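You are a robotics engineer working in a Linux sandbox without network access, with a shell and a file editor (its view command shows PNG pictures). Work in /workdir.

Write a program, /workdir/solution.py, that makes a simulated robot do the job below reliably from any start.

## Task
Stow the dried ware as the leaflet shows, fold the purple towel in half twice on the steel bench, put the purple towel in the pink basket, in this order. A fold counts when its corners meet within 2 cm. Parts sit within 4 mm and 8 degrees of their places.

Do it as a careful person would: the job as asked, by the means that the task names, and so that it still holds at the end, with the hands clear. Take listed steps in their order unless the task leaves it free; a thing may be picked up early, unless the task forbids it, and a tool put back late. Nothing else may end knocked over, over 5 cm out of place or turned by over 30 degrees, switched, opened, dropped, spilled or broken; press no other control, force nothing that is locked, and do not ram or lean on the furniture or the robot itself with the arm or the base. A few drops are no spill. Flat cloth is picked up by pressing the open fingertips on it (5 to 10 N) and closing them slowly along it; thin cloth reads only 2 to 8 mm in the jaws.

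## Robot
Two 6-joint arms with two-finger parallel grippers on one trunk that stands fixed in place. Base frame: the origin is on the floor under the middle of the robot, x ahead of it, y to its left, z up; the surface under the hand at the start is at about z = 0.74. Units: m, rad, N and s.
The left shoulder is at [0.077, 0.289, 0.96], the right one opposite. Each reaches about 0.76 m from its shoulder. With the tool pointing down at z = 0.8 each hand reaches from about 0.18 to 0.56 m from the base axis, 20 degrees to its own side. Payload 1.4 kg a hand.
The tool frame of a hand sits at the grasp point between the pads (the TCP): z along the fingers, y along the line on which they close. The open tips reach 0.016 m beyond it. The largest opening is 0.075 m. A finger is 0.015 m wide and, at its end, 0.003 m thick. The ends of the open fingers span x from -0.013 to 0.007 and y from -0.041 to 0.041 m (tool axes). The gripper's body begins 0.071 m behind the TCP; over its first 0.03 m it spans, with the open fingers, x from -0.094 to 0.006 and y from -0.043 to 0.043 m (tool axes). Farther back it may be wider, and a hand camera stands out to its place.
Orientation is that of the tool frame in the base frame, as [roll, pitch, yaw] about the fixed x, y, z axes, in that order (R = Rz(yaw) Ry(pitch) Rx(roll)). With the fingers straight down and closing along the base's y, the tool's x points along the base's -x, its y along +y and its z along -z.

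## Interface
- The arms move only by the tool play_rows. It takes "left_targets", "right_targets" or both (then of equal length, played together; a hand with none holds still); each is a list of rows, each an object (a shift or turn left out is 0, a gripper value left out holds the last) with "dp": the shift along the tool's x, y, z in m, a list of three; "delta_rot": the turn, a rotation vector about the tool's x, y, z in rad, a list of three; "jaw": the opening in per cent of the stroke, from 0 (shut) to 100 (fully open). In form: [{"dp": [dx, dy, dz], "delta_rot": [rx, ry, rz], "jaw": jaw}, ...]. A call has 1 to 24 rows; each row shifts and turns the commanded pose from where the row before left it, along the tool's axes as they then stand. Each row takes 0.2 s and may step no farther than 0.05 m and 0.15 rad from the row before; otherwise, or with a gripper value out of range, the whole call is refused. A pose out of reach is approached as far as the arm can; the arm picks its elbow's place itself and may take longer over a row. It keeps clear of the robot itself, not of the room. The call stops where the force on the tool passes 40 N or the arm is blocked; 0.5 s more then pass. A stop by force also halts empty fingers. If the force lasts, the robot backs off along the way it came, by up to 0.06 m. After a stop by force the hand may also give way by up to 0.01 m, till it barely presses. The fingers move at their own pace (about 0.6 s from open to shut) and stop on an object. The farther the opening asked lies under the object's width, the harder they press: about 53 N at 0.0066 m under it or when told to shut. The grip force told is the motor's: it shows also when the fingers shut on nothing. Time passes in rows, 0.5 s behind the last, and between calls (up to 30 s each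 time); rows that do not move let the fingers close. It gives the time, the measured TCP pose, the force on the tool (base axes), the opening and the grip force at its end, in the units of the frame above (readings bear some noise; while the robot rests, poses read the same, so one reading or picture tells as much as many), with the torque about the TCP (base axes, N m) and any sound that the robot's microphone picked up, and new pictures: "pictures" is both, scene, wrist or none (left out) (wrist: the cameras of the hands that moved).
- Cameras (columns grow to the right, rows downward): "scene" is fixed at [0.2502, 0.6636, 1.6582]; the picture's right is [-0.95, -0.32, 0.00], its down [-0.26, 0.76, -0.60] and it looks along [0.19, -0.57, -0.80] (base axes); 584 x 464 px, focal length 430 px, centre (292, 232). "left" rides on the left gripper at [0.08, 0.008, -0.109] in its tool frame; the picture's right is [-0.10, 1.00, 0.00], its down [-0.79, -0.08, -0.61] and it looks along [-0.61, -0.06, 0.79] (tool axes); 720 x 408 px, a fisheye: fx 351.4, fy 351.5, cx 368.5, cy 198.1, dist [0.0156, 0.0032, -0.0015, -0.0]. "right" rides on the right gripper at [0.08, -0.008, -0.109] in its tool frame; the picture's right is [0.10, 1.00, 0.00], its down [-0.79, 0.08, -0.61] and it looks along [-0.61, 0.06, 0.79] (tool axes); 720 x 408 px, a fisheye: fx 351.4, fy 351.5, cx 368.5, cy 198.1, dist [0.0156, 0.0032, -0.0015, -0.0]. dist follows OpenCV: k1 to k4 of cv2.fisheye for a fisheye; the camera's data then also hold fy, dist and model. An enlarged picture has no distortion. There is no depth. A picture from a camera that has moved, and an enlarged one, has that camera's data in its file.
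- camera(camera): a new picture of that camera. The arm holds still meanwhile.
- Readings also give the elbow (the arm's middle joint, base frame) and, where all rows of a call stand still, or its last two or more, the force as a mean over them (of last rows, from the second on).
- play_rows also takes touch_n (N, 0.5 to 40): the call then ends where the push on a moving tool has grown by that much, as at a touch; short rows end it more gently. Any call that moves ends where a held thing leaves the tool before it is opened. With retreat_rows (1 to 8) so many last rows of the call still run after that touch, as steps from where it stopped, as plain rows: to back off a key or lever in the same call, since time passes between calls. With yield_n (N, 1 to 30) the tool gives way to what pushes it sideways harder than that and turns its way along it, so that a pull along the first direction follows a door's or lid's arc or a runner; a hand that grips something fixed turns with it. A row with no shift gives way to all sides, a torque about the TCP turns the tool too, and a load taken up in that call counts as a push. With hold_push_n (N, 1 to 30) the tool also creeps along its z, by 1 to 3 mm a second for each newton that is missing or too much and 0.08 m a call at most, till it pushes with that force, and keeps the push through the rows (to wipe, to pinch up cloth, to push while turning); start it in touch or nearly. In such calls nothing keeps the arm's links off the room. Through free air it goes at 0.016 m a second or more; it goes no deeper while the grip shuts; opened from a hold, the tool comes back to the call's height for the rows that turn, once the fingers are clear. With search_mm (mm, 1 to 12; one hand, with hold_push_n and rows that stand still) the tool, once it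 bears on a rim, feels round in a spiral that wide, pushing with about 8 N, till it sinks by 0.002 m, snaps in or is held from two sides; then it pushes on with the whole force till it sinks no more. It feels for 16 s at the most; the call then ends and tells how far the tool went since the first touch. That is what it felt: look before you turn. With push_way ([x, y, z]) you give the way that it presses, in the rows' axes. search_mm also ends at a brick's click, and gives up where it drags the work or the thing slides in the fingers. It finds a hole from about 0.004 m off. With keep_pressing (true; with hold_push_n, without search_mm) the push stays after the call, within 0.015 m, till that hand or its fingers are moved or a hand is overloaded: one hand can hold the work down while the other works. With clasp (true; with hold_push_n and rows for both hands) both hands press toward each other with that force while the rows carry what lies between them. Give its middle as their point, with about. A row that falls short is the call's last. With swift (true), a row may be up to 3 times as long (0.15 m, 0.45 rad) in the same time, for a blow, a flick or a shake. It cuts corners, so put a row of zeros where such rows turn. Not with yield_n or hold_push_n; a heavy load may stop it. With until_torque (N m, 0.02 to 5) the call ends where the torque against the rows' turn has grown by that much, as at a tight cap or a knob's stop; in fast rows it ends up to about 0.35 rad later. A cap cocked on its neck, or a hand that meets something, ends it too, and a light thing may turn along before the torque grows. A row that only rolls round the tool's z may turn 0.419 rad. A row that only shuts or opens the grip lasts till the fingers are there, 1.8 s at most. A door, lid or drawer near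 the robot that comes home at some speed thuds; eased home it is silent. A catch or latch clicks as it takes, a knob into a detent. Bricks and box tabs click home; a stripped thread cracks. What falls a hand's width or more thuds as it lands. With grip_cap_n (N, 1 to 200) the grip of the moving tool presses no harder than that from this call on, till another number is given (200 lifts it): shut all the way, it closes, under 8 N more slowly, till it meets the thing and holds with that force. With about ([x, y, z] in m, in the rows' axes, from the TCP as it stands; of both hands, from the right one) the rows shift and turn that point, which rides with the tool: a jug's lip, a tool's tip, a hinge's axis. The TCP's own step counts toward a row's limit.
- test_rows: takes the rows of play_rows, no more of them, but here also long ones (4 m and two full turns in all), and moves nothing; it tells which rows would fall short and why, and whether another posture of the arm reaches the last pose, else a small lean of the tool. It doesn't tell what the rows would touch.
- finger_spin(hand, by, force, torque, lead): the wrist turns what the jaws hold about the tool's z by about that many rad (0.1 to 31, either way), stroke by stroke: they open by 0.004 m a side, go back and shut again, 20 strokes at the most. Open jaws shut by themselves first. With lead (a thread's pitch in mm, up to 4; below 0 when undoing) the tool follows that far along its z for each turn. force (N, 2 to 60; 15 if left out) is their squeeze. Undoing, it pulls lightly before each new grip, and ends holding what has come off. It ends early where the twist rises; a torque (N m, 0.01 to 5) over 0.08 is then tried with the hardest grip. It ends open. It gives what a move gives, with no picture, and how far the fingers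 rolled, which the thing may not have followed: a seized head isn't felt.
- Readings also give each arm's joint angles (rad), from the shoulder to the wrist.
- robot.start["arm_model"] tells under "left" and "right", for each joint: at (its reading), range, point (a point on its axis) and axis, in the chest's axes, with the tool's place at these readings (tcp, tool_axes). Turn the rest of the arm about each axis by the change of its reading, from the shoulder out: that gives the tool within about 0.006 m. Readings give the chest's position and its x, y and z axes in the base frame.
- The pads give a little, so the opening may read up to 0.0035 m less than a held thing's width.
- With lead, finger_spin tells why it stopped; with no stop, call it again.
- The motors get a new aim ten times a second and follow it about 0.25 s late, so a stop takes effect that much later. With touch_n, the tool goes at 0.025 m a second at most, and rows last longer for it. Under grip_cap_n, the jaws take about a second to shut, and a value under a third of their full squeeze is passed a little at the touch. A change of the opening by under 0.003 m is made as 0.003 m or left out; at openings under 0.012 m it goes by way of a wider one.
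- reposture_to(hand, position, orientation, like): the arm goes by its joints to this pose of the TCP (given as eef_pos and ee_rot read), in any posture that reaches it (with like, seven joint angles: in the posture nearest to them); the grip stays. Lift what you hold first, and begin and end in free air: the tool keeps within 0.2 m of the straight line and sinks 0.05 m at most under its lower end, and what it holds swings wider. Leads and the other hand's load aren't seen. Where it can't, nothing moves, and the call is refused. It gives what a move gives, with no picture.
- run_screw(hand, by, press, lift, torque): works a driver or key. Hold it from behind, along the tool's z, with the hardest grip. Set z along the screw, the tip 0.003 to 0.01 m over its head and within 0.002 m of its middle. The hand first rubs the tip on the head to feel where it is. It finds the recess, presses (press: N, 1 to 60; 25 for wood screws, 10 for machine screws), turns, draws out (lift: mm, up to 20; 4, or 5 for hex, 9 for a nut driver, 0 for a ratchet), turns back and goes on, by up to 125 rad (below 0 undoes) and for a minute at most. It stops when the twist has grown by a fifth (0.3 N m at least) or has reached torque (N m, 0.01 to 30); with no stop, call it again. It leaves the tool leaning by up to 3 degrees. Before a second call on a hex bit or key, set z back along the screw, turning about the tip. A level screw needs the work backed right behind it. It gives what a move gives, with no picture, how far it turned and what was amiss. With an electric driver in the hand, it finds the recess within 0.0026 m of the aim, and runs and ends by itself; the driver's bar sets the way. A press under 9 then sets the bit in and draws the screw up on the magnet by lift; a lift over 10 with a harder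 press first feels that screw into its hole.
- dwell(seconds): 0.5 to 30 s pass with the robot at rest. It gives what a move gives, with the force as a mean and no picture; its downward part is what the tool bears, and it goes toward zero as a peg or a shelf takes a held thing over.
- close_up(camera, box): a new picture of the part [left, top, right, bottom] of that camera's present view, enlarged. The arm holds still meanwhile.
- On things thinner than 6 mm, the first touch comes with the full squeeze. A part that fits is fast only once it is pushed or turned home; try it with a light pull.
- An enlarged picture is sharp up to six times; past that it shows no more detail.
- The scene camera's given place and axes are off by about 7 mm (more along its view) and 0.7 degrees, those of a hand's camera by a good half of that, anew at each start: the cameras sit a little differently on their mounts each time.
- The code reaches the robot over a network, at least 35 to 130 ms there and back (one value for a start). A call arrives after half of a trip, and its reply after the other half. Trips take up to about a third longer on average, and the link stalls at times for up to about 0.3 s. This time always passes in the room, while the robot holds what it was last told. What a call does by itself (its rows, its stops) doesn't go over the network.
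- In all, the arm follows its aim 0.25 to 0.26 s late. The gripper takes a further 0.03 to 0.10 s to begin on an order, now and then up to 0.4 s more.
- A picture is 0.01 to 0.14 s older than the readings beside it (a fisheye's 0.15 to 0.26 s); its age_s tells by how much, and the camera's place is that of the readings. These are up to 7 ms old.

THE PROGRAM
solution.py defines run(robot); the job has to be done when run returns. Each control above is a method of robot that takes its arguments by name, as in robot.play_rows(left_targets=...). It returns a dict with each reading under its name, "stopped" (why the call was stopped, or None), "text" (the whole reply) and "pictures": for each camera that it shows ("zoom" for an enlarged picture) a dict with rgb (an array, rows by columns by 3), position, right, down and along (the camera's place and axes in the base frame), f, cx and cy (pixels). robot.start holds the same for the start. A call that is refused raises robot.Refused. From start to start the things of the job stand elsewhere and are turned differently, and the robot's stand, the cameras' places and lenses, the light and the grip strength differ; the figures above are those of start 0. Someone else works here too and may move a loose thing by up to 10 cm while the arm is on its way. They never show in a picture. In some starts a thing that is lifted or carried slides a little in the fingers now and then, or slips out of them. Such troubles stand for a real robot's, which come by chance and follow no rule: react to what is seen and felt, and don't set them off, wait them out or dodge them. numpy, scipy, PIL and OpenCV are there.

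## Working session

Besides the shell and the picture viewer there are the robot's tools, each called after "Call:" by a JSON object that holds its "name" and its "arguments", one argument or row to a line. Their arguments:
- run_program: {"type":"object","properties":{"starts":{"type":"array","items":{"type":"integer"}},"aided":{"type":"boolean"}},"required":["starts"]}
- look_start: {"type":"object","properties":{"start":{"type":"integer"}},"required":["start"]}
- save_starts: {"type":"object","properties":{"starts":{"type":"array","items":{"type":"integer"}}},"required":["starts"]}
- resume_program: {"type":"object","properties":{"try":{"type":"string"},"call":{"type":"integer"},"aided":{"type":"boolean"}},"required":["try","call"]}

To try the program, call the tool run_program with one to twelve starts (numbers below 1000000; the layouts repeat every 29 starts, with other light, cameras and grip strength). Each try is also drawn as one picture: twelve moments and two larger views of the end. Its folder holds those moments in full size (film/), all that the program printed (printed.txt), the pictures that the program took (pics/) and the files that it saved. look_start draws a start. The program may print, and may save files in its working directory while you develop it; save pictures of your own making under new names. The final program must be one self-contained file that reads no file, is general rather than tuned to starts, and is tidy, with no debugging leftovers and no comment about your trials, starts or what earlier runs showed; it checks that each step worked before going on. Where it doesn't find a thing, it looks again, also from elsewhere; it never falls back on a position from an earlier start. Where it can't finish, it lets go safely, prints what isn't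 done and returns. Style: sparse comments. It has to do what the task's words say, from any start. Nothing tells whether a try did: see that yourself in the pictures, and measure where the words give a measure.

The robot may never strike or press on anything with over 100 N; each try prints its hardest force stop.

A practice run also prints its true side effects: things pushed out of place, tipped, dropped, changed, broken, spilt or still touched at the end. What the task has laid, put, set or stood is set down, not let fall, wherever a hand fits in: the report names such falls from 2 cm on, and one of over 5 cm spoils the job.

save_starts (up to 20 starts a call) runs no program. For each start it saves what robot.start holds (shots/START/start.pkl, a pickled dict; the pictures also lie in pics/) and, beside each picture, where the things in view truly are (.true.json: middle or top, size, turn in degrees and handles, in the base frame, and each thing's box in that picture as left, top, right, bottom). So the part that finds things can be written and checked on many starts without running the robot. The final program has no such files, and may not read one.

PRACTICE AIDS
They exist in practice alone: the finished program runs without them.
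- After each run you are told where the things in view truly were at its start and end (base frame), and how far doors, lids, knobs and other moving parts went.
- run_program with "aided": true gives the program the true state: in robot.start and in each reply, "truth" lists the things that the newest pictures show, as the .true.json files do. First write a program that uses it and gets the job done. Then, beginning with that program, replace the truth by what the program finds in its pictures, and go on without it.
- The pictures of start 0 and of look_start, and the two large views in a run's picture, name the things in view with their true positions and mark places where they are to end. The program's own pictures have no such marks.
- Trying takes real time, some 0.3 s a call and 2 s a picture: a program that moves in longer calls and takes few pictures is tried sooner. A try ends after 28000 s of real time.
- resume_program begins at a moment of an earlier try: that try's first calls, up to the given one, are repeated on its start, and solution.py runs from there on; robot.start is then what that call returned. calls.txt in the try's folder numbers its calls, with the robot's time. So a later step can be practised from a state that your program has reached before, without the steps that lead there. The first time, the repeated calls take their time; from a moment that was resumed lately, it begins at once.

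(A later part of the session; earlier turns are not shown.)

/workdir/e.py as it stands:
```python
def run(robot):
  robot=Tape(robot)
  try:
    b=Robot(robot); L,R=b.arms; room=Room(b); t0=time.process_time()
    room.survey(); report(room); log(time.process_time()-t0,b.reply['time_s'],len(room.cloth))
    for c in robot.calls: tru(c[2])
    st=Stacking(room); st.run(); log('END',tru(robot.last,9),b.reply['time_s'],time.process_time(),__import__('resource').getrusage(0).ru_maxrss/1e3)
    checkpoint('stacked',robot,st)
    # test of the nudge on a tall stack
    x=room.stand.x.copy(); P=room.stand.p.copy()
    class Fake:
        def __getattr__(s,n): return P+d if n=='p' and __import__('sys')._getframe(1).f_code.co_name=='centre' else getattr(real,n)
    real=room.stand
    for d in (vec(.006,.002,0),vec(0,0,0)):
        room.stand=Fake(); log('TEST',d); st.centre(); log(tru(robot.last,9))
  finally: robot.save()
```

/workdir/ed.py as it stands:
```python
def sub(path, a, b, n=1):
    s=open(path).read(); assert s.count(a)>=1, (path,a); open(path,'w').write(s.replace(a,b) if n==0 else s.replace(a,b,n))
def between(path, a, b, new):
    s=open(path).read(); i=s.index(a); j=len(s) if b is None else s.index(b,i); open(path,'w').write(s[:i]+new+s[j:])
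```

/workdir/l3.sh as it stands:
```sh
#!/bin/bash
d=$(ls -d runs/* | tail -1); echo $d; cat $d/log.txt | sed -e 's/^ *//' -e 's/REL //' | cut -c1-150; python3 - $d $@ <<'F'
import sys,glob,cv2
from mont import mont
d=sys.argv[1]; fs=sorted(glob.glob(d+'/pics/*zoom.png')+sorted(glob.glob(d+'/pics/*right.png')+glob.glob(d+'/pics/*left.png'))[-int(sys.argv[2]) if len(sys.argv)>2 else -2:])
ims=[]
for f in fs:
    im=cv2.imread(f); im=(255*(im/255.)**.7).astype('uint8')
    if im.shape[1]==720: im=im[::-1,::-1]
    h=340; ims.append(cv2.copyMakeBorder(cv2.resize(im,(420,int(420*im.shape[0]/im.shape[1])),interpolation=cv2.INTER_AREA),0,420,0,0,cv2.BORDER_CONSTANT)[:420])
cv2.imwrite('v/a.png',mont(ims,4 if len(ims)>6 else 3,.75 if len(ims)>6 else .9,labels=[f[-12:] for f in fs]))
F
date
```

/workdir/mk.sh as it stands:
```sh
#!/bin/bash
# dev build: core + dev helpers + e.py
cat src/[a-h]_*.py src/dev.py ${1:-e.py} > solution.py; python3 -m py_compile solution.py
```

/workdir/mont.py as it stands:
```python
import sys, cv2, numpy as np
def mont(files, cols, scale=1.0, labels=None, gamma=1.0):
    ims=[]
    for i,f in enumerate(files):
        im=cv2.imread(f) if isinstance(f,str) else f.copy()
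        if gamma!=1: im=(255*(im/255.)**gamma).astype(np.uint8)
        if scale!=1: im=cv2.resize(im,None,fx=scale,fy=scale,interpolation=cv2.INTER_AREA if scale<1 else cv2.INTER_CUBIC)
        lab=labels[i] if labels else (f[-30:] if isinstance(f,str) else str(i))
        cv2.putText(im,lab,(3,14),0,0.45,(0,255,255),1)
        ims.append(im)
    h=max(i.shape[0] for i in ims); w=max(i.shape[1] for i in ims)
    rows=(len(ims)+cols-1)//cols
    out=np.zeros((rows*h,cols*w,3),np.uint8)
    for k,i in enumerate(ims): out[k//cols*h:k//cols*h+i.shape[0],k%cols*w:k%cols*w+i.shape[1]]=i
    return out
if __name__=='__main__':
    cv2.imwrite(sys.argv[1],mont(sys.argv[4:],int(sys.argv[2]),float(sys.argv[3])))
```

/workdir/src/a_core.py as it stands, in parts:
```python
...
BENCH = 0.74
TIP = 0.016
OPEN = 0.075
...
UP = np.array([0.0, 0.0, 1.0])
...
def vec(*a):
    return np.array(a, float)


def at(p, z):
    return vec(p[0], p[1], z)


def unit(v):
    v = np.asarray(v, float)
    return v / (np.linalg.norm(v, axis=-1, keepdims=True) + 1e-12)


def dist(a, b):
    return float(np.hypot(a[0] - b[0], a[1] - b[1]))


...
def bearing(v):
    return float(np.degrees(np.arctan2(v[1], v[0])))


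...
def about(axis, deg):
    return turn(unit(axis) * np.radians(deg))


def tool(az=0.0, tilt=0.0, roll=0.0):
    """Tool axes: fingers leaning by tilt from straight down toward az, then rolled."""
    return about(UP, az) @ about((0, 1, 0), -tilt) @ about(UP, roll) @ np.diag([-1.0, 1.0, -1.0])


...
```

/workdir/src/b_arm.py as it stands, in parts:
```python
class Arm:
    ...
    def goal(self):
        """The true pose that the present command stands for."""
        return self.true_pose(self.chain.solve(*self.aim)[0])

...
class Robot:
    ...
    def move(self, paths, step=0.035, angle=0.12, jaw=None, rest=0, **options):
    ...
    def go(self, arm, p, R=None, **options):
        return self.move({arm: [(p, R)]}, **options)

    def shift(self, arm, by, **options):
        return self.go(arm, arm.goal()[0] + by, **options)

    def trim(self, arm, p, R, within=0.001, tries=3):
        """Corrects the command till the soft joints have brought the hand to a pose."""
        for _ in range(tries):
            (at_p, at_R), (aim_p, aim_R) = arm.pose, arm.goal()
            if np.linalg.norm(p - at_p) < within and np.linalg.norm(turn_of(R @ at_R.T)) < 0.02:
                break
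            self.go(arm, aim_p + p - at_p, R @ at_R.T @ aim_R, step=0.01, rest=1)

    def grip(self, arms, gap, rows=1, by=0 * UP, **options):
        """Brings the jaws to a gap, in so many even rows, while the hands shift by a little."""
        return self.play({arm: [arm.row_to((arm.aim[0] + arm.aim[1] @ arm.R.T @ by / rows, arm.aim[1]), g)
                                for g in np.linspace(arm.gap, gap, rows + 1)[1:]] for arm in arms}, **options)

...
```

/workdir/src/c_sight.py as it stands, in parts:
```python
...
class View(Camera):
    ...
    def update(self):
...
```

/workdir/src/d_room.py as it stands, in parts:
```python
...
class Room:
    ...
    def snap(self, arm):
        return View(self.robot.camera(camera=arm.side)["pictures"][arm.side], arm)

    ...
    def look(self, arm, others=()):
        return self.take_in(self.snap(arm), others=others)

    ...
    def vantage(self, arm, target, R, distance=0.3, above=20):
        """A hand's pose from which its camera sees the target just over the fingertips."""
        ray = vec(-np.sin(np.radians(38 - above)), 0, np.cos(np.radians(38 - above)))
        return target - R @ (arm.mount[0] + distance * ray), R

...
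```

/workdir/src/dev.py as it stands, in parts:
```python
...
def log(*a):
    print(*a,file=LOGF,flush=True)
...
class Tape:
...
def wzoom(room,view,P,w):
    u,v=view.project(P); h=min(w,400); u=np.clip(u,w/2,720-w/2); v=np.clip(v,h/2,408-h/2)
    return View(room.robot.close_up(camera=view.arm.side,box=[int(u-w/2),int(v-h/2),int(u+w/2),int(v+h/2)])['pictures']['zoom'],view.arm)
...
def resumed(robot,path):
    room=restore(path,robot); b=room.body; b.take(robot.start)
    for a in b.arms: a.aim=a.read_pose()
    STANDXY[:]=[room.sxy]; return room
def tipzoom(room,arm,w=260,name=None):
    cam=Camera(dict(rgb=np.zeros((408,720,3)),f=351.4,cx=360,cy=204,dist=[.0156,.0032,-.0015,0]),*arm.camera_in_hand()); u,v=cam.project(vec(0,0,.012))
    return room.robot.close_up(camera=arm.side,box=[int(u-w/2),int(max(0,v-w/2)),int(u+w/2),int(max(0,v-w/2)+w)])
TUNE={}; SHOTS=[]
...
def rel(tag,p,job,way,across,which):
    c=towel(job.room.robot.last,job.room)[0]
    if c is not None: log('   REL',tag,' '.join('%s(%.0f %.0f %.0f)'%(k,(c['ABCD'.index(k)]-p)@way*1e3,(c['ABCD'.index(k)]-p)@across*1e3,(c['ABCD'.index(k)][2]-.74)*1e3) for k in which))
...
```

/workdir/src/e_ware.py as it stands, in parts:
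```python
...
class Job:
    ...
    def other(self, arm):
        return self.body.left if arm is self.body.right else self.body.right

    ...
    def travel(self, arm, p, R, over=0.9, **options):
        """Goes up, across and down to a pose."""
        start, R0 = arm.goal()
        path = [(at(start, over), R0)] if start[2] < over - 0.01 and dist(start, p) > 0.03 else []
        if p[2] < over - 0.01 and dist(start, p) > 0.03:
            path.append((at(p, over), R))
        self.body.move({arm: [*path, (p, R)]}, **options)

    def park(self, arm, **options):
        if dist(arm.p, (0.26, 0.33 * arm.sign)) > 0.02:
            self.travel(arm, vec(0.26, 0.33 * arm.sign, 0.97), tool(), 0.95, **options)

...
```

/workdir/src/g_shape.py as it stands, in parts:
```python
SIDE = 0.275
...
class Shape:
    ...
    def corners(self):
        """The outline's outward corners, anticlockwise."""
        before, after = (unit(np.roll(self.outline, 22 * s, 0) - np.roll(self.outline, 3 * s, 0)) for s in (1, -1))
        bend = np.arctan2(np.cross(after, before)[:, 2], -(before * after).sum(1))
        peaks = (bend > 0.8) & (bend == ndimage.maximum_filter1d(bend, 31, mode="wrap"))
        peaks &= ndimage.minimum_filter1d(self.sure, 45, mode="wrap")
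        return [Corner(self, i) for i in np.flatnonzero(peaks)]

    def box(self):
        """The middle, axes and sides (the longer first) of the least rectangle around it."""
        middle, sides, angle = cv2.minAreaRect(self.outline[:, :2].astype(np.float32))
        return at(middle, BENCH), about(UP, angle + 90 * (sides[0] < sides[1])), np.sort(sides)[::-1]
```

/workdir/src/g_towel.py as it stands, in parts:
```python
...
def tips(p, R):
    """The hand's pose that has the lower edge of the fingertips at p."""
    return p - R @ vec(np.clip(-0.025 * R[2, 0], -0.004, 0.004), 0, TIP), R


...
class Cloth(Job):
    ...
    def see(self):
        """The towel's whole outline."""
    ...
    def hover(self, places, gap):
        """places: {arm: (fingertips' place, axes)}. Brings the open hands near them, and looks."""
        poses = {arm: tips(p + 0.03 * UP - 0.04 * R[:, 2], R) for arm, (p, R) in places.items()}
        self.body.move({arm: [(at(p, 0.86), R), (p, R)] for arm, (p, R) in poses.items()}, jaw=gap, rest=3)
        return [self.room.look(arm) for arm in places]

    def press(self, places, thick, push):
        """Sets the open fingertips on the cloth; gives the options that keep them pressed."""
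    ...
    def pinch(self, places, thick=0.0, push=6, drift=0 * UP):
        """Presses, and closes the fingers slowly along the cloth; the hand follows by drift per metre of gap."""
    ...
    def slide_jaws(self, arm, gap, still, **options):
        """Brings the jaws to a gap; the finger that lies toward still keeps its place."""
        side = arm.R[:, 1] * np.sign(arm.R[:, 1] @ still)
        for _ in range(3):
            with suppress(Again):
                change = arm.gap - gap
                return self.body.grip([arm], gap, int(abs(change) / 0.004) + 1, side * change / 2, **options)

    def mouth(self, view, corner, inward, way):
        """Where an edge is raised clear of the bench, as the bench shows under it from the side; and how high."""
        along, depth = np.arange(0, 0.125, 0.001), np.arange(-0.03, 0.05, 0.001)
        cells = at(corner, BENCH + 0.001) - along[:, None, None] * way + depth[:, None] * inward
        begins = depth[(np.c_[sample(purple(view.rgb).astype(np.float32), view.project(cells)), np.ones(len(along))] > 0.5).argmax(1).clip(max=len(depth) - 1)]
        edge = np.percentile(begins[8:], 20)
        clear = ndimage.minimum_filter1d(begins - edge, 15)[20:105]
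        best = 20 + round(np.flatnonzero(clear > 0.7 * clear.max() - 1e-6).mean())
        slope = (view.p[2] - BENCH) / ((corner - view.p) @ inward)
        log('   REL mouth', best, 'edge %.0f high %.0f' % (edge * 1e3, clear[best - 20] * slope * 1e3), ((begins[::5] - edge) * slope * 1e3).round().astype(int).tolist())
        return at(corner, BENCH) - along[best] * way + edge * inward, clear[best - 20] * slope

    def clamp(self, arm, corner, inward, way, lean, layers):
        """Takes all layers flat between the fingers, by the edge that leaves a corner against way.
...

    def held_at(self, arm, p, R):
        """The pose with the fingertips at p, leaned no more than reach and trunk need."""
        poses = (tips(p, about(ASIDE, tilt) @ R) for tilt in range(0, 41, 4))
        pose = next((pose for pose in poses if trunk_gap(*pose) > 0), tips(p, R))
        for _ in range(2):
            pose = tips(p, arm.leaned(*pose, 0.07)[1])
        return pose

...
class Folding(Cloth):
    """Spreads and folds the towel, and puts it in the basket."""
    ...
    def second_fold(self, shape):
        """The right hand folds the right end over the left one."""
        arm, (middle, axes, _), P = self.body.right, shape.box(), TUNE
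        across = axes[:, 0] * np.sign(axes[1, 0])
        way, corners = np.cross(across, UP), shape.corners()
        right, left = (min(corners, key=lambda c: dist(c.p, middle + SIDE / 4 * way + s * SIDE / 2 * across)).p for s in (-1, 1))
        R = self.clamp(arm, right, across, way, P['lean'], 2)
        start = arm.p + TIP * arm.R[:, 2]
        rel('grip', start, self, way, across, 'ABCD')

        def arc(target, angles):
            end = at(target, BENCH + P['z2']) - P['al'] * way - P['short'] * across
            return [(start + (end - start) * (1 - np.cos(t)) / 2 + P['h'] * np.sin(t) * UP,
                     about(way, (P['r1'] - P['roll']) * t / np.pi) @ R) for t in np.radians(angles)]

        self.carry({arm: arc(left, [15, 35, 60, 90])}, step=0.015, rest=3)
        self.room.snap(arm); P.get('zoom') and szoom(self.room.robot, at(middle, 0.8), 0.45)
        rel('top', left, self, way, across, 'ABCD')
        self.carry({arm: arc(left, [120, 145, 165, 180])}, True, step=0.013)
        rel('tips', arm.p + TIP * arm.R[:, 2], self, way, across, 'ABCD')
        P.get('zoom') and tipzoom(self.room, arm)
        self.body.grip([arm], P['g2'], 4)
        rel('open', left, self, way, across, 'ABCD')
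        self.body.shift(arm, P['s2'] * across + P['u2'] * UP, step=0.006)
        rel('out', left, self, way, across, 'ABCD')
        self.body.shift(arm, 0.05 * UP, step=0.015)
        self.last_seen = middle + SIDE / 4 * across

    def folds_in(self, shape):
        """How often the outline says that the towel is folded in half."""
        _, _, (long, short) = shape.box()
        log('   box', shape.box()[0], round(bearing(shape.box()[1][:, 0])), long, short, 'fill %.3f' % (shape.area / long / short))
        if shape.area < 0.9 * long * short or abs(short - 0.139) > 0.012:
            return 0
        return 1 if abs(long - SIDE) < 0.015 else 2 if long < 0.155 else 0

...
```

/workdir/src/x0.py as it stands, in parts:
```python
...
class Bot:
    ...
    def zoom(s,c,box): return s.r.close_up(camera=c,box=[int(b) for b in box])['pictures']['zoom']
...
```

```bash
cd /workdir && cat src/d_room.py | sed -n 1,140p; sed -n 1,110p src/e_ware.py; cat ed.py
```

```text
WARE = {BOWL: BOWLS, LARGE_BASIN: 1, SMALL_BASIN: 1}
SURE = {BOWL: 0.62, SMALL_BASIN: 0.42, LARGE_BASIN: 0.42}
CLEAR = {BOWL: 0.47, SMALL_BASIN: 0.21, LARGE_BASIN: 0.21, LADLE: 0.25}
STANDING, ASKEW = vec(0.004, 0.004, 0.001, 0.015, 0.015, 1e-5), vec(0.004, 0.004, 0.005, 0.08, 0.08, 1e-5)


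def hand_points(p, R, gap):
    """Points on a hand's outside: those of the fingers, and those of its body and camera."""
    finger = np.array([[0, 3, 16], [6, 7, -12], [-22, 5, -12], [8, 17, -40], [-38, 12, -40], [8, 24, -68], [-50, 22, -68]]) * 1e-3
    body = [(x, y, z) for x in (0.006, -0.045, -0.094) for y in (-0.05, 0, 0.05) for z in (-0.07, -0.11)]
    body += [(x, y, z) for x in (0.05, 0.098) for y in (-0.024, 0.024) for z in (-0.095, -0.135)]
    body += [(x, y, z) for x in (-0.005, -0.085) for y in (-0.04, 0.04) for z in (-0.17, -0.24)]
    fingers = np.concatenate([(finger + vec(0, gap / 2, 0)) * (1, s, 1) for s in (1, -1)])
    return p + fingers @ R.T, p + np.array(body) @ R.T


class Room:
    """What the cameras have shown: things that stand still serve as landmarks for the arms' calibration."""

    def __init__(self, body):
        self.body, self.robot = body, body.robot
        self.views, self.things = [], []
        self.fixed, self.stand, self.left_bound = 0, None, np.inf
        self.cloth = np.zeros((0, 2))

    def all_of(self, kind):
        return [t for t in self.things if t.kind is kind]

    def snap(self, arm):
        return View(self.robot.camera(camera=arm.side)["pictures"][arm.side], arm)

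    def mark(self, view, reach, others=()):
        others = [*self.things, *others]
        for thing in self.things:
            view.marks.pop(thing, None)
            if thing.landmark and np.linalg.norm(thing.p - view.p) < 0.8:
                marks, count = view.trace(thing, reach, others)
                close = (np.abs(view.misfit(thing, marks)[0]) < 0.5 * reach).sum()
                if close >= max(8, 0.45 * count):
                    view.marks[thing] = marks

    def take_in(self, view, doubt=0.02, others=()):
        """Adds a picture: finds where it was taken from, and improves the calibration by it."""
        view.align([t for t in self.things if t.landmark and np.linalg.norm(t.p - view.p) < 0.8], [*self.things, *others], doubt)
        self.mark(view, 3, others)
        for old in self.views[:-3] if self.fixed else ():
            old.shed()
        self.views = self.views[:self.fixed] + self.views[self.fixed:][-30:] + [view]
        adjust(self.views, (30, 10, 3, 1) if doubt > 0.03 else (6, 2))
        self.mark(view, 2, others)
        adjust(self.views, (1,))
        view.arm.slack = view.x
        return view

    def look(self, arm, others=()):
        return self.take_in(self.snap(arm), others=others)

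    def locate(self, view, kind, around, span=0.14):
        """A vessel that is not on the list, at or near a place, as this picture shows it; or None."""
        seen = Thing(kind, around, spread=STANDING)
        if view.polish(seen, self.things) > CLEAR[kind] and seen.tilt < 3.5 and self.free(seen.p, 0.09):
            return seen
        for _, guess in view.spot(kind, at(around, BENCH + 0.01), span, LOOSE, self.things, heights=(0.01, 0.01), most=5):
            seen = Thing(kind, guess.p, guess.R, ASKEW)
            if self.free(seen.p, 0.09) and view.polish(seen, self.things) > CLEAR[kind]:
                return seen
        return None

    def ground(self, p, radius):
        """The height of the flat support under a disc; None if the disc lies over an edge or the towel."""
        if len(self.cloth) and np.linalg.norm(self.cloth - p[:2], axis=1).min() < radius + 0.015:
            return None
        plates = [(t, vec(0, 0, 0), vec(0.17, 0.16), TRAY_FLOOR) for t in self.all_of(TRAY)]
        for thing, middle, half, z in [*plates, (self.stand, vec(0, -0.1245, 0), vec(0.098, 0.2225), BENCH + 0.005)]:
            beyond = (np.abs((p - thing.p) @ thing.R - middle)[:2] - half).max()
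            if beyond < radius + 0.004:
                return z if beyond < -radius - 0.012 else None
        return BENCH

    def clearance(self, points, skip=()):
        """About how far the nearest of these points stays from the bench and what stands on it."""
        gaps = [points[:, 2] - BENCH - 0.008, np.maximum(points[:, 0] - 0.11, np.abs(points[:, 1]) - 0.24),
                self.left_bound - points[:, 1]]
        for thing in self.things:
            if thing.kind.radius and thing not in skip:
                gaps.append(np.maximum(np.linalg.norm((points - thing.p)[:, :2], axis=1) - thing.kind.radius,
                                       points[:, 2] - thing.p[2] - thing.kind.height))
        local = (points - self.stand.p) @ self.stand.R
        for a, b in (*POSTS, RAIL, *PEGS):
            t = ((local - a) @ (b - a) / ((b - a) @ (b - a))).clip(0, 1)
            gaps.append(np.linalg.norm(local - a - t[:, None] * (b - a), axis=1) - 0.015)
        return np.min(gaps)

    def find_fingers(self, view):
        """The fingers' outline tells how the camera sits on its mount."""
        arm, fingers = view.arm, Thing(FINGERS, np.zeros(3))
        fingers.outline = finger_outline(view.gap)
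        if not any(v.arm is arm for v in self.views):
            trials = grid(*[(0.0135, 0.0015)] * 3)
            arm.x[11:14] -= trials[view.votes(fingers, trials, 2).argmax(), :3] @ view.hand[1]
            view.update()
        view.marks[fingers] = view.trace(fingers, 3)[0]
        view.mask()

    def explore(self, view):
        """Takes in a picture of an arm that is not calibrated yet, and the bowls that it shows."""
        count = sum(v.arm is view.arm and len(v.marks) > 1 for v in self.views)
        self.find_fingers(view)
        if count:
            self.take_in(view, (0.08, 0.06, 0.045)[min(count, 3) - 1])
        else:
            self.views.append(view)
        if len(self.all_of(BOWL)) < BOWLS or not count:
            for share, seen in view.spot(BOWL, at(view.p + 0.25 * view.R[:, 2], TRAY_FLOOR), 0.35, LOOSE, self.things,
                                         step=0.008, heights=(0.02, 0.02)):
                seen = Thing(BOWL, seen.p, seen.R, ASKEW)
                if (share > 0.7 and np.linalg.norm(seen.p - view.p) < 0.5 and self.free(seen.p, 0.11)
                        and view.polish(seen, self.things) > CLEAR[BOWL]):
                    marks = view.trace(seen, 2, self.things)[0]
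                    self.things.append(Thing(BOWL, at(seen.p, TRAY_FLOOR)))
                    view.marks[self.things[-1]] = marks
            adjust(self.views, (30, 10, 3, 1))
        view.maps = {}
        return [t for t in view.marks if t.kind is BOWL]

    def free(self, places, room):
        out = np.ones(np.shape(places)[:-1], bool)
        for thing in self.things:
            if thing.kind.discs:
                out &= np.linalg.norm((places - thing.p)[..., :2], axis=-1) > room
        return out

    def vote(self, views, kind, around, span, step=0.006, turns=None, R=None, room=0.0):
        """The best place for a thing by several pictures, fitted to them; with its agreement."""
        thing = Thing(kind, at(around, kind.foot), R, ROUND if turns is None else ON_BENCH)
        trials = grid((span[0], step), (span[1], step), None, None, None, turns)
        trials = trials[self.free(thing.p + trials[:, :3], room)]
        places, score = thing.p + trials[:, :3], np.zeros(len(trials))


# For a pinch on the rim: its radius and height, the slope of the wall, how deep the tips go, and the mass.
PINCH = {BOWL: (0.0595, 0.053, 22, 0.009, 0.2),
         SMALL_BASIN: (0.0745, 0.05, 42, 0.02, 0.1),
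         LARGE_BASIN: (0.0885, 0.056, 42, 0.024, 0.15)}
ORDER = [LARGE_BASIN, SMALL_BASIN] + [BOWL] * BOWLS
SEATS = 0.008, 0.012, 0.016
# The ware nests as deep as the leaflet shows only if it is turned by whole facets.
BOWL_STEP, FACET = 0.01, 22.5
# Radius and height of the rim's inner edge, and of its outer one.
RIMS = {BOWL: ((0.0575, 0.052), (0.061, 0.052)),
        SMALL_BASIN: ((0.0675, 0.0475), (0.079, 0.049)),
        LARGE_BASIN: ((0.0815, 0.053), (0.093, 0.0546))}
# How far a vessel, and a ladle, may have moved in the fingers: from the usual to a bad slide.
SLIPS = (((0.0015, 0.0012, 0.0015, 0.04, 0.04, 0.02), (0.003, 0.0015, 0.004, 0.12, 0.15, 0.03), (0.005, 0.002, 0.006, 0.12, 0.4, 0.05)),
         ((0.002, 0.0006, 0.0007, 0.03, 0.04, 0.01), (0.006, 0.001, 0.002, 0.08, 0.15, 0.03), (0.012, 0.001, 0.003, 0.15, 0.4, 0.05)))
AJAR, FORK = 0.032, 0.056
TRIES = 5


def upright(axis):
    """The least turn that makes an axis vertical."""
    return turn(unit(np.cross(axis, UP)) * np.arccos(np.clip(axis[2], -1, 1)))


def limited(v, most):
    return v * min(1, most / (np.linalg.norm(v) + 1e-12))


def pinch_pose(thing, azimuth, side, lean):
    """The hand's pose for a pinch on the rim of a vessel."""
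    radius, height, slope, depth, _ = PINCH[thing.kind]
    square = tool(azimuth + 180, slope, 90 * side)
    R = square @ about((0, 1, 0), lean)
    p = radius * heading(azimuth) + height * UP + depth * square[:, 2] - TIP * R[:, 2] + 0.003 * R[:, 0]
    tipped = upright(thing.R[:, 2]).T if thing.tilt > 2 else np.eye(3)
    return thing.p + tipped @ p, tipped @ R


class Job:
    """What the steps share: the robot, the room and ways through it."""

    def __init__(self, room):
        self.room, self.body = room, room.body

    def other(self, arm):
        return self.body.left if arm is self.body.right else self.body.right

    def nearest_arm(self, p):
        return min(self.body.arms, key=lambda arm: dist(arm.foot, p))

    def travel(self, arm, p, R, over=0.9, **options):
        """Goes up, across and down to a pose."""
        start, R0 = arm.goal()
        path = [(at(start, over), R0)] if start[2] < over - 0.01 and dist(start, p) > 0.03 else []
        if p[2] < over - 0.01 and dist(start, p) > 0.03:
            path.append((at(p, over), R))
        self.body.move({arm: [*path, (p, R)]}, **options)

    def park(self, arm, **options):
        if dist(arm.p, (0.26, 0.33 * arm.sign)) > 0.02:
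            self.travel(arm, vec(0.26, 0.33 * arm.sign, 0.97), tool(), 0.95, **options)

    def withdraw(self, arm):
        """Lets go where the hand is, and backs out along the fingers."""
        arm.burden, arm.aim = 0, arm.read_pose()
        with suppress(Again):
            self.body.grip([arm], min(arm.gap + 0.012, OPEN))
        for way in (-0.04 * arm.R[:, 2], 0.04 * UP):
            with suppress(Again):
                self.body.shift(arm, way, step=0.012)

    def in_hand(self, arm, view, held):
        """The held thing (kind, place and axes in the hand), measured anew."""
        (p, R), (kind, offset, axes) = view.hand, held
        fits = []
        for spread, first in zip(SLIPS[kind is LADLE], (2500, 12000, 30000)):
            thing = Thing(kind, p + R @ offset, R @ axes, vec(*spread), (p + 0.01 * R[:, 2], R))
            fits.append((view.polish(thing, first=first) - 0.01 * len(fits), thing))
            if fits[-1][0] > CLEAR[kind] + 0.1 * (kind is LADLE):
                break
        clear, thing = max(fits, key=lambda f: f[0])
        log('   in hand', ytru(self.room.robot.last, thing), np.round([f[0] for f in fits], 2), (thing.x[:3] * 1e3).round(1), np.degrees(thing.x[3:]).round(1), 'tilt %.1f' % thing.tilt, arm.gap)
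        if arm.gap < 0.0012 or clear < 0.6 * CLEAR[kind]:
            raise Again("it is not in the hand")
        return kind, R.T @ (thing.p - p), R.T @ thing.R

    def carried(self, arm, held):
        p, R = arm.pose
        return Thing(held[0], p + R @ held[1], R @ held[2])

    def view_of(self, arm, target, aside=0, distance=0.27):
        """Takes the hand's camera to a place from which it sees a target."""
        self.park(self.other(arm))
        for tilt in range(10, 71, 10):
            p, R = self.room.vantage(arm, target, tool(arm.azimuth(target) + aside, tilt), distance)
            if self.ease(arm, p, R, OPEN) < 1:
                self.travel(arm, p, R, 0.93, jaw=OPEN, rest=3)
                return self.room.look(arm)
        return None

    def ease(self, arm, p, R, gap, skip=(), back=0.0, spare=0.06):
        """How well a pose suits: 0 is best, above 1 it cannot be taken."""
        reach = min(arm.spare(p, R), arm.spare(p + back * UP, R))
        if reach < spare:
            return 9.0
        fingers, body = hand_points(p, R, gap)
        room = min(self.room.clearance(fingers, skip), self.room.clearance(body) - 0.004)
        inner = dist(p - 0.2 * R[:, 2], arm.foot)
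def sub(path, a, b, n=1):
    s=open(path).read(); assert s.count(a)>=1, (path,a); open(path,'w').write(s.replace(a,b) if n==0 else s.replace(a,b,n))
def between(path, a, b, new):
    s=open(path).read(); i=s.index(a); j=len(s) if b is None else s.index(b,i); open(path,'w').write(s[:i]+new+s[j:])
```

```bash
cd /workdir && cp src/g_towel.py old_g_towel_arch.py && python3 - <<'F'
from ed import *
between('src/g_towel.py','    def mouth(self','    def held_at','''    def clamp(self, arm, corner, crease, inward, lean):
        """Takes all layers flat between the fingers, by a corner. The other hand lifts the crease,
        and one finger goes under the edge there and follows it."""
        body, helper, way = self.body, self.other(arm), unit(corner - crease)
        P = TUNE
        spot = at(crease, BENCH + 0.002) + P['d'] * inward + (P['hg'] / 2 - 0.004) * way
        R = tool(bearing(-inward), P['tilt'])
        rolled = about(np.cross(inward, UP), P['roll']) @ tool(bearing(way), lean)
        lower = rolled[:, 1] * -np.sign(rolled[2, 1])
        self.travel(arm, *self.room.vantage(arm, (corner + crease) / 2, tool(bearing(inward), 35), 0.26), jaw=OPEN)
        self.hover({helper: (spot, R)}, P['hg'])
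        rel('before', corner, self, way, inward, 'ABCD')
        self.pinch({helper: (spot, R)}, 0.004, P['push'], 0.5 * way)
        rel('pinched', corner, self, way, inward, 'ABCD'); log('   REL at', ((helper.p + TIP * helper.R[:, 2] - corner) @ np.c_[way, inward, UP] * 1e3).round())
        down = helper.goal()[0]
        body.shift(helper, P['lift'] * UP + P['fwd'] * way, step=0.01, rest=3)
        rel('lifted', corner, self, way, inward, 'ABCD')
        held = at(helper.p + TIP * helper.R[:, 2], BENCH)
        view = self.room.look(arm)
        P.get('zoom') and wzoom(self.room, view, (corner + crease) / 2, 260)
        edge = held - P['d'] * inward
        pose = lambda along, depth, z: (edge + along * way + depth * inward + z * UP - rolled @ vec(0.003 * np.sign(-rolled[2, 0]), 0, TIP) - (P['gap'] / 2 + 0.0025) * lower, rolled)
        body.move({arm: [pose(P['at'], -0.05, 0.06), pose(P['at'], -0.012, P['z'] + 0.004)]}, step=0.025, jaw=P['gap'], rest=3)
        self.room.look(arm)
        body.trim(arm, *pose(P['at'], -0.008, P['z']), 0.001, 3)
        P.get('zoom') and tipzoom(self.room, arm)
        body.shift(arm, (0.008 + P['in']) * inward, step=0.007, rest=1)
        rel('scooped', corner, self, way, inward, 'ABCD')
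        P.get('zoom') and tipzoom(self.room, arm)
        body.shift(arm, ((corner - edge) @ way - P['at'] - P['al']) * way, step=0.007, rest=1)
        rel('along', corner, self, way, inward, 'ABCD'); log('   REL F', arm.force)
        P.get('zoom') and tipzoom(self.room, arm)
        self.slide_jaws(arm, 0, lower)
        rel('shut', arm.p + TIP * arm.R[:, 2], self, way, inward, 'ABCD'); log('   REL gap %.1f' % (1e3 * arm.gap))
        P.get('zoom') and tipzoom(self.room, arm)
        body.go(helper, down + 0.008 * UP, step=0.01)
        body.grip([helper], P['hg'], 6, -P['hg'] / 2 * way)
        body.shift(helper, 0.04 * UP + 0.02 * inward, step=0.015)
        self.park(helper)
        return rolled

''')
sub('src/g_towel.py',"        R = self.clamp(arm, right, across, way, P['lean'], 2)\n","        crease = min(corners, key=lambda c: dist(c.p, right - SIDE / 2 * way)).p\n        R = self.clamp(arm, right, crease, across, P['lean'])\n")
F
cat > e6.py <<'F'
F=dict(zoom=1,d=.022,hg=.03,tilt=38,lift=.04,fwd=.008,at=.032,roll=48,gap=.04,push=6,z=.006,lean=30,z2=.024,al=.035,short=.016,h=.095,r1=-30,g2=.025,s2=.03,u2=.01); F['in']=.02
def run(robot):
  robot=Tape(robot); TUNE.update(F)
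  try:
    room=resumed(robot,'/workdir/runs/049_start14/room.ck'); b=room.body; job=Folding(room); job.last_seen=vec(.33,-.11,BENCH)
    job.second_fold(job.see()); job.folds_in(job.see())
  except (Again,GiveUp) as e: log('END',e,b.reply['text'][b.reply['text'].find('hand out')-6:][:200])
F
./mk.sh e6.py
```

```text
(no output)
```

Call:
{"name": "resume_program", "arguments": {
  "try": "049_start14",
  "call": 50,
  "aided": true
}}

```text
start 14: the program crashed; ended at 136 s after 31 calls; force stops 0; side effects: ware towel is still touched; picture: runs/053_start14/film.png
truly, at the start (base frame, m): ware stand middle [0.595, -0.181, 0.881], turned -90.0 degrees; large nesting basin middle [0.422, -0.632, 0.773], turned -90.0 degrees; small nesting basin middle [0.265, -0.495, 0.77], turned -90.0 degrees; blue-rimmed rice bowl middle [0.35, 0.21, 0.771], turned -90.0 degrees; blue-rimmed rice bowl middle [0.239, 0.311, 0.771], turned -90.0 degrees; blue-rimmed rice bowl middle [0.239, 0.109, 0.771], turned -90.0 degrees; blue-rimmed rice bowl middle [0.461, 0.311, 0.771], turned -90.0 degrees; blue-rimmed rice bowl middle [0.461, 0.109, 0.771], turned -90.0 degrees; blue-rimmed rice bowl middle [0.24, -0.668, 0.771], turned -90.0 degrees; short ladle middle [0.589, -0.576, 0.753], turned -88.0 degrees; short ladle middle [0.646, -0.615, 0.753], turned 92.0 degrees; short ladle middle [0.701, -0.573, 0.753], turned -88.0 degrees; purple towel middle [0.312, -0.188, 0.755], its own corners [[0.365, -0.228, 0.741], [0.337, -0.132, 0.741], [0.228, -0.096, 0.742], [0.27, -0.344, 0.745]], 45% lying open; steel bench top [0.57, -0.38, 0.74], turned -90.0 degrees; ware basket top [0.622, 0.177, 0.744], turned -90.0 degrees; blue draining tray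 middle [0.35, 0.21, 0.745], turned -90.0 degrees
truly, at the end (base frame, m): ware stand middle [0.595, -0.181, 0.881], turned -90.0 degrees; large nesting basin middle [0.422, -0.632, 0.773], turned -90.0 degrees; small nesting basin middle [0.265, -0.495, 0.77], turned -90.0 degrees; blue-rimmed rice bowl middle [0.35, 0.21, 0.771], turned -90.0 degrees; blue-rimmed rice bowl middle [0.239, 0.311, 0.771], turned -90.0 degrees; blue-rimmed rice bowl middle [0.239, 0.109, 0.771], turned -90.0 degrees; blue-rimmed rice bowl middle [0.461, 0.311, 0.771], turned -90.0 degrees; blue-rimmed rice bowl middle [0.461, 0.109, 0.771], turned -90.0 degrees; blue-rimmed rice bowl middle [0.24, -0.668, 0.771], turned -90.0 degrees; short ladle middle [0.589, -0.576, 0.753], turned -88.0 degrees; short ladle middle [0.646, -0.615, 0.753], turned 92.0 degrees; short ladle middle [0.701, -0.573, 0.753], turned -88.0 degrees; purple towel middle [0.351, -0.101, 0.765], its own corners [[0.435, -0.249, 0.746], [0.394, 0.02, 0.741], [0.392, 0.02, 0.751], [0.423, -0.111, 0.871]], 40% lying open; steel bench top [0.57, -0.38, 0.74], turned -90.0 degrees; ware basket top [0.622, 0.177, 0.744], turned -90.0 degrees; blue draining tray middle [0.35, 0.21, 0.745], turned -90.0 degrees
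Traceback (most recent call last):
  File "solution.py", line 2452, in run
    job.second_fold(job.see()); job.folds_in(job.see())
    ~~~~~~~~~~~~~~~^^^^^^^^^^^
  File "solution.py", line 2189, in second_fold
    self.room.snap(arm); P.get('zoom') and szoom(self.room.robot, at(middle, 0.8), 0.45)
                                           ~~~~~^^^^^^^^^^^^^^^^^^^^^^^^^^^^^^^^^^^^^^^^
  File "solution.py", line 2347, in szoom
    c=Camera(robot.start['pictures']['scene'])
             ~~~~~~~~~~~~~~~~~~~~~~~^^^^^^^^^
KeyError: 'scene'
```

```bash
cd /workdir && ./l3.sh 1
```

```text
runs/053_start14
91.9 see 391 -253 2 | 396 23 1 | 394 24 12 | 391 -254 11 open 0.52 top 14 gap 0.0 0.0
GAPS AD(0 -1 9) BC(-2 1 11)
before A(0 -1 2) B(-7 275 1) C(-9 276 12) D(1 -2 11)
106.9 pinched 393 -266 2 | 385 10 1 | 384 10 11 | 393 -266 11 open 0.49 top 14 gap 2.1 74.9
pinched A(2 -13 2) B(-19 263 1) C(-20 263 11) D(2 -13 11)
at [-109.    8.    5.]
lifted A(6 -10 2) B(-19 264 1) C(-20 265 12) D(2 -11 12)
scooped A(12 -3 2) B(-20 269 1) C(-22 269 11) D(8 -4 8)
along A(30 10 2) B(-22 273 1) C(-24 274 11) D(13 2 18)
F [-0.6 -0.4  1.1]
shut A(57 -12 2) B(9 258 1) C(7 258 12) D(43 -17 17)
gap 6.6
grip A(57 -13 2) B(14 256 1) C(12 257 11) D(41 -18 14)
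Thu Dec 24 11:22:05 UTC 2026
```

View /workdir/v/a.png

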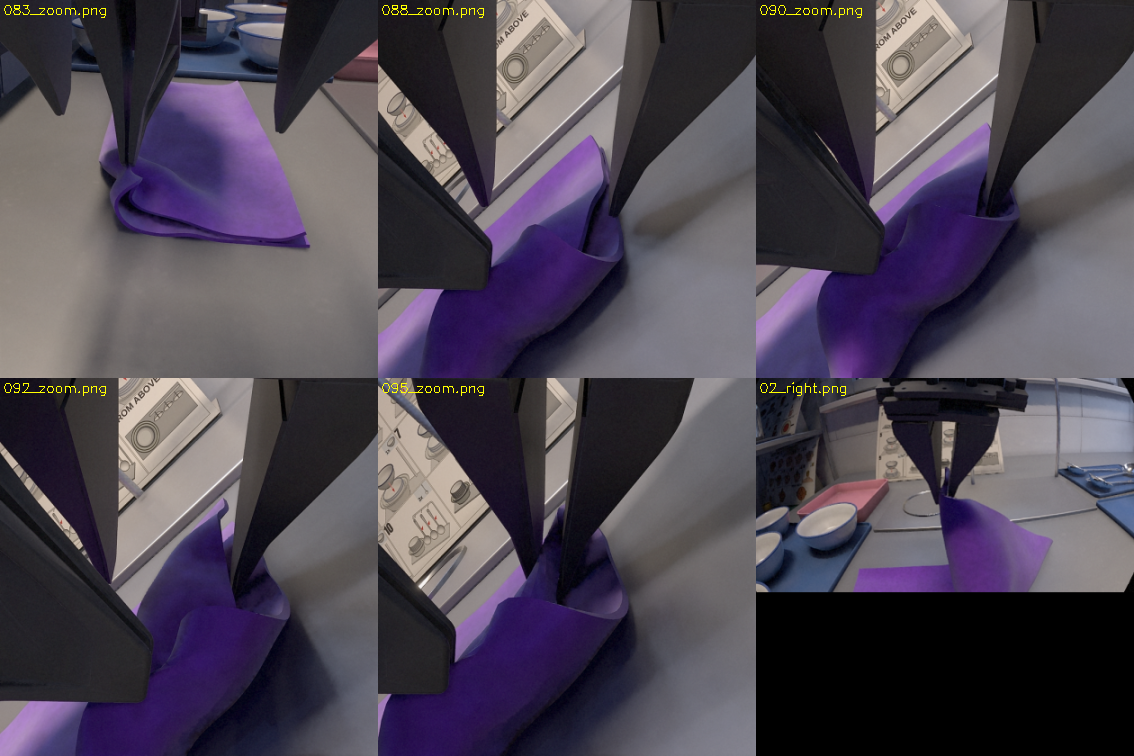

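```bash
cd /workdir && cat > e6.py <<'F'
def run(robot):
  robot=Tape(robot)
  try:
    room=resumed(robot,'/workdir/runs/049_start14/room.ck'); b=room.body; job=Folding(room); job.last_seen=vec(.33,-.11,BENCH)
    shape=job.see(); middle,axes,_=shape.box(); across=axes[:,0]*np.sign(axes[1,0]); way=np.cross(across,UP)
    corner=min(shape.corners(),key=lambda c: dist(c.p,middle+SIDE/4*way-SIDE/2*across)).p
    arm,helper=b.right,b.left
    spot=at(corner,BENCH+.002)+.03*across-.05*way; R=tool(bearing(-across),32)
    job.hover({helper:(spot,R)},OPEN)
    options=job.press({helper:(spot,R)},.004,6)
    P=spot-.04*across
    job.travel(arm,*room.vantage(arm,P,tool(bearing(across),55),.2),jaw=OPEN,rest=3)
    view=room.snap(arm); wzoom(room,view,P,170)
    for g in (.070,.066,.062,.058,.053):
      job.slide_jaws(helper,g,way,keep_pressing=True,**options)
      rel('g%.0f'%(helper.gap*1e3),corner,job,way,across,'ABCD')
      wzoom(room,view,P,170)
  except (Again,GiveUp) as e: log('END',e,b.reply['text'][b.reply['text'].find('hand out')-6:][:200])
F
./mk.sh e6.py
```

```text
(no output)
```

Call:
{"name": "resume_program", "arguments": {
  "try": "049_start14",
  "call": 50,
  "aided": true
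}}

```text
start 14: the program ran to its end; ended at 95 s after 5 calls; force stops 0; side effects: none; picture: runs/054_start14/film.png
truly, at the start (base frame, m): ware stand middle [0.595, -0.181, 0.881], turned -90.0 degrees; large nesting basin middle [0.422, -0.632, 0.773], turned -90.0 degrees; small nesting basin middle [0.265, -0.495, 0.77], turned -90.0 degrees; blue-rimmed rice bowl middle [0.35, 0.21, 0.771], turned -90.0 degrees; blue-rimmed rice bowl middle [0.239, 0.311, 0.771], turned -90.0 degrees; blue-rimmed rice bowl middle [0.239, 0.109, 0.771], turned -90.0 degrees; blue-rimmed rice bowl middle [0.461, 0.311, 0.771], turned -90.0 degrees; blue-rimmed rice bowl middle [0.461, 0.109, 0.771], turned -90.0 degrees; blue-rimmed rice bowl middle [0.24, -0.668, 0.771], turned -90.0 degrees; short ladle middle [0.589, -0.576, 0.753], turned -88.0 degrees; short ladle middle [0.646, -0.615, 0.753], turned 92.0 degrees; short ladle middle [0.701, -0.573, 0.753], turned -88.0 degrees; purple towel middle [0.312, -0.188, 0.755], its own corners [[0.365, -0.228, 0.741], [0.337, -0.132, 0.741], [0.228, -0.096, 0.742], [0.27, -0.344, 0.745]], 45% lying open; steel bench top [0.57, -0.38, 0.74], turned -90.0 degrees; ware basket top [0.622, 0.177, 0.744], turned -90.0 degrees; blue draining tray middle [0.35, 0.21, 0.745], turned -90.0 degrees
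truly, at the end (base frame, m): ware stand middle [0.595, -0.181, 0.881], turned -90.0 degrees; large nesting basin middle [0.422, -0.632, 0.773], turned -90.0 degrees; small nesting basin middle [0.265, -0.495, 0.77], turned -90.0 degrees; blue-rimmed rice bowl middle [0.35, 0.21, 0.771], turned -90.0 degrees; blue-rimmed rice bowl middle [0.239, 0.311, 0.771], turned -90.0 degrees; blue-rimmed rice bowl middle [0.239, 0.109, 0.771], turned -90.0 degrees; blue-rimmed rice bowl middle [0.461, 0.311, 0.771], turned -90.0 degrees; blue-rimmed rice bowl middle [0.461, 0.109, 0.771], turned -90.0 degrees; blue-rimmed rice bowl middle [0.24, -0.668, 0.771], turned -90.0 degrees; short ladle middle [0.589, -0.576, 0.753], turned -88.0 degrees; short ladle middle [0.646, -0.615, 0.753], turned 92.0 degrees; short ladle middle [0.701, -0.573, 0.753], turned -88.0 degrees; purple towel middle [0.344, -0.111, 0.744], its own corners [[0.405, -0.251, 0.742], [0.41, 0.025, 0.741], [0.408, 0.026, 0.752], [0.405, -0.252, 0.751]], 52% lying open; steel bench top [0.57, -0.38, 0.74], turned -90.0 degrees; ware basket top [0.622, 0.177, 0.744], turned -90.0 degrees; blue draining tray middle [0.35, -0.57, 0.745], turned -90.0 degrees
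```

```bash
cd /workdir && cat > l4.sh <<'F'
#!/bin/bash
# l4.sh cols width top bottom : zooms of the last run, cropped
d=$(ls -d runs/* | tail -1); echo $d; cat $d/log.txt | sed -e 's/^ *//' -e 's/REL //' | cut -c1-150; python3 - $d $@ <<'G'
import sys,glob,cv2
from mont import mont
d=sys.argv[1]; a=[float(x) for x in sys.argv[2:]]+[3,380,0,1][len(sys.argv)-2:]
fs=sorted(glob.glob(d+'/pics/*zoom.png')); ims=[]; w=int(a[1])
for f in fs:
    im=cv2.imread(f); im=(255*(im/255.)**.7).astype('uint8'); im=cv2.resize(im,(w,int(w*im.shape[0]/im.shape[1])),interpolation=cv2.INTER_AREA)
    im=cv2.copyMakeBorder(im,0,w,0,0,cv2.BORDER_CONSTANT)[:w]; ims.append(im[int(a[2]*w):int(a[3]*w)])
if ims: cv2.imwrite('v/a.png',mont(ims,int(a[0]),1,labels=[f[-12:-9] for f in fs]))
G
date
F
chmod +x l4.sh; ./l4.sh 2 520 .25 .7
```

```text
runs/054_start14
91.9 see 391 -253 2 | 396 23 1 | 394 24 12 | 391 -254 11 open 0.52 top 14 gap 0.0 0.0
GAPS AD(0 -1 9) BC(-2 1 11)
END out of reach 
left hand out of reach, approached as far as the arm can: row 9 (row 9: the arm would meet the other arm; short by 0.03 m and 0.087 rad)
right_eef_pos: [0.39, -0.3044, 0.9638]
right_ee_rot: [-3.054, 
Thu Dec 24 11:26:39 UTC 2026
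```

```bash
cd /workdir && sed -i 's/^    job.hover({helper:(spot,R)},OPEN)/    job.park(arm); job.hover({helper:(spot,R)},OPEN)/' e6.py && ./mk.sh e6.py
```

```text
(no output)
```

Call:
{"name": "resume_program", "arguments": {
  "try": "049_start14",
  "call": 50,
  "aided": true
}}

```text
start 14: the program ran to its end; ended at 104 s after 11 calls; force stops 0; side effects: ware towel is still touched; picture: runs/055_start14/film.png
truly, at the start (base frame, m): ware stand middle [0.595, -0.181, 0.881], turned -90.0 degrees; large nesting basin middle [0.422, -0.632, 0.773], turned -90.0 degrees; small nesting basin middle [0.265, -0.495, 0.77], turned -90.0 degrees; blue-rimmed rice bowl middle [0.35, 0.21, 0.771], turned -90.0 degrees; blue-rimmed rice bowl middle [0.239, 0.311, 0.771], turned -90.0 degrees; blue-rimmed rice bowl middle [0.239, 0.109, 0.771], turned -90.0 degrees; blue-rimmed rice bowl middle [0.461, 0.311, 0.771], turned -90.0 degrees; blue-rimmed rice bowl middle [0.461, 0.109, 0.771], turned -90.0 degrees; blue-rimmed rice bowl middle [0.24, -0.668, 0.771], turned -90.0 degrees; short ladle middle [0.589, -0.576, 0.753], turned -88.0 degrees; short ladle middle [0.646, -0.615, 0.753], turned 92.0 degrees; short ladle middle [0.701, -0.573, 0.753], turned -88.0 degrees; purple towel middle [0.312, -0.188, 0.755], its own corners [[0.365, -0.228, 0.741], [0.337, -0.132, 0.741], [0.228, -0.096, 0.742], [0.27, -0.344, 0.745]], 45% lying open; steel bench top [0.57, -0.38, 0.74], turned -90.0 degrees; ware basket top [0.622, 0.177, 0.744], turned -90.0 degrees; blue draining tray middle [0.35, 0.21, 0.745], turned -90.0 degrees
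truly, at the end (base frame, m): ware stand middle [0.595, -0.181, 0.881], turned -90.0 degrees; large nesting basin middle [0.422, -0.632, 0.773], turned -90.0 degrees; small nesting basin middle [0.265, -0.495, 0.77], turned -90.0 degrees; blue-rimmed rice bowl middle [0.35, 0.21, 0.771], turned -90.0 degrees; blue-rimmed rice bowl middle [0.239, 0.311, 0.771], turned -90.0 degrees; blue-rimmed rice bowl middle [0.239, 0.109, 0.771], turned -90.0 degrees; blue-rimmed rice bowl middle [0.461, 0.311, 0.771], turned -90.0 degrees; blue-rimmed rice bowl middle [0.461, 0.109, 0.771], turned -90.0 degrees; blue-rimmed rice bowl middle [0.24, -0.668, 0.771], turned -90.0 degrees; short ladle middle [0.589, -0.576, 0.753], turned -88.0 degrees; short ladle middle [0.646, -0.615, 0.753], turned 92.0 degrees; short ladle middle [0.701, -0.573, 0.753], turned -88.0 degrees; purple towel middle [0.346, -0.116, 0.744], its own corners [[0.407, -0.256, 0.741], [0.413, 0.021, 0.741], [0.411, 0.022, 0.752], [0.408, -0.256, 0.748]], 52% lying open; steel bench top [0.57, -0.38, 0.74], turned -90.0 degrees; ware basket top [0.622, 0.177, 0.744], turned -90.0 degrees; blue draining tray middle [0.35, -0.57, 0.745], turned -90.0 degrees
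```

```bash
cd /workdir && ./l4.sh 2 520 .25 .7
```

```text
runs/055_start14
91.9 see 391 -253 2 | 396 23 1 | 394 24 12 | 391 -254 11 open 0.52 top 14 gap 0.0 0.0
GAPS AD(0 -1 9) BC(-2 1 11)
END the right hand cannot reach [ 0.328 -0.317  0.904] , 1.0]]
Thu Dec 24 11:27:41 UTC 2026
```

```bash
cd /workdir && python3 - <<'F'
from ed import *
sub('e6.py',"job.travel(arm,*room.vantage(arm,P,tool(bearing(across),55),.2),jaw=OPEN,rest=3)","job.travel(arm,*tips(at(P-.055*across,BENCH+.035),tool(bearing(across)-10,32)),jaw=OPEN,rest=3)")
F
./mk.sh e6.py
```

```text
(no output)
```

Call:
{"name": "resume_program", "arguments": {
  "try": "049_start14",
  "call": 50,
  "aided": true
}}

```text
start 14: the program ran to its end; ended at 114 s after 24 calls; force stops 0; side effects: ware towel is still touched; picture: runs/056_start14/film.png
truly, at the start (base frame, m): ware stand middle [0.595, -0.181, 0.881], turned -90.0 degrees; large nesting basin middle [0.422, -0.632, 0.773], turned -90.0 degrees; small nesting basin middle [0.265, -0.495, 0.77], turned -90.0 degrees; blue-rimmed rice bowl middle [0.35, 0.21, 0.771], turned -90.0 degrees; blue-rimmed rice bowl middle [0.239, 0.311, 0.771], turned -90.0 degrees; blue-rimmed rice bowl middle [0.239, 0.109, 0.771], turned -90.0 degrees; blue-rimmed rice bowl middle [0.461, 0.311, 0.771], turned -90.0 degrees; blue-rimmed rice bowl middle [0.461, 0.109, 0.771], turned -90.0 degrees; blue-rimmed rice bowl middle [0.24, -0.668, 0.771], turned -90.0 degrees; short ladle middle [0.589, -0.576, 0.753], turned -88.0 degrees; short ladle middle [0.646, -0.615, 0.753], turned 92.0 degrees; short ladle middle [0.701, -0.573, 0.753], turned -88.0 degrees; purple towel middle [0.312, -0.188, 0.755], its own corners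 [[0.365, -0.228, 0.741], [0.337, -0.132, 0.741], [0.228, -0.096, 0.742], [0.27, -0.344, 0.745]], 45% lying open; steel bench top [0.57, -0.38, 0.74], turned -90.0 degrees; ware basket top [0.622, 0.177, 0.744], turned -90.0 degrees; blue draining tray middle [0.35, 0.21, 0.745], turned -90.0 degrees
truly, at the end (base frame, m): ware stand middle [0.595, -0.181, 0.881], turned -90.0 degrees; large nesting basin middle [0.422, -0.632, 0.773], turned -90.0 degrees; small nesting basin middle [0.265, -0.495, 0.77], turned -90.0 degrees; blue-rimmed rice bowl middle [0.35, 0.21, 0.771], turned -90.0 degrees; blue-rimmed rice bowl middle [0.239, 0.311, 0.771], turned -90.0 degrees; blue-rimmed rice bowl middle [0.239, 0.109, 0.771], turned -90.0 degrees; blue-rimmed rice bowl middle [0.461, 0.311, 0.771], turned -90.0 degrees; blue-rimmed rice bowl middle [0.461, 0.109, 0.771], turned -90.0 degrees; blue-rimmed rice bowl middle [0.24, -0.668, 0.771], turned -90.0 degrees; short ladle middle [0.589, -0.576, 0.753], turned -88.0 degrees; short ladle middle [0.646, -0.615, 0.753], turned 92.0 degrees; short ladle middle [0.701, -0.573, 0.753], turned -88.0 degrees; purple towel middle [0.351, -0.125, 0.745], its own corners [[0.401, -0.264, 0.742], [0.415, 0.012, 0.741], [0.413, 0.012, 0.752], [0.404, -0.265, 0.745]], 48% lying open; steel bench top [0.57, -0.38, 0.74], turned -90.0 degrees; ware basket top [0.622, 0.177, 0.744], turned -90.0 degrees; blue draining tray middle [0.35, -0.57, 0.745], turned -90.0 degrees
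```

```bash
cd /workdir && ./l4.sh 2 520 .25 .7
```

```text
runs/056_start14
91.9 see 392 -253 2 | 397 23 1 | 395 24 12 | 392 -254 11 open 0.52 top 14 gap 0.0 0.0
GAPS AD(0 -1 9) BC(-2 1 11)
g69 A(1 -9 1) B(3 267 1) C(2 268 12) D(3 -10 7)
g66 A(-0 -11 1) B(4 265 1) C(3 266 12) D(2 -12 7)
g60 A(-1 -12 2) B(4 264 1) C(3 265 12) D(1 -12 7)
g57 A(-1 -13 2) B(4 263 1) C(3 264 12) D(1 -14 5)
g51 A(-3 -14 2) B(4 262 1) C(2 262 12) D(-0 -15 5)
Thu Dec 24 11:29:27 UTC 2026
```

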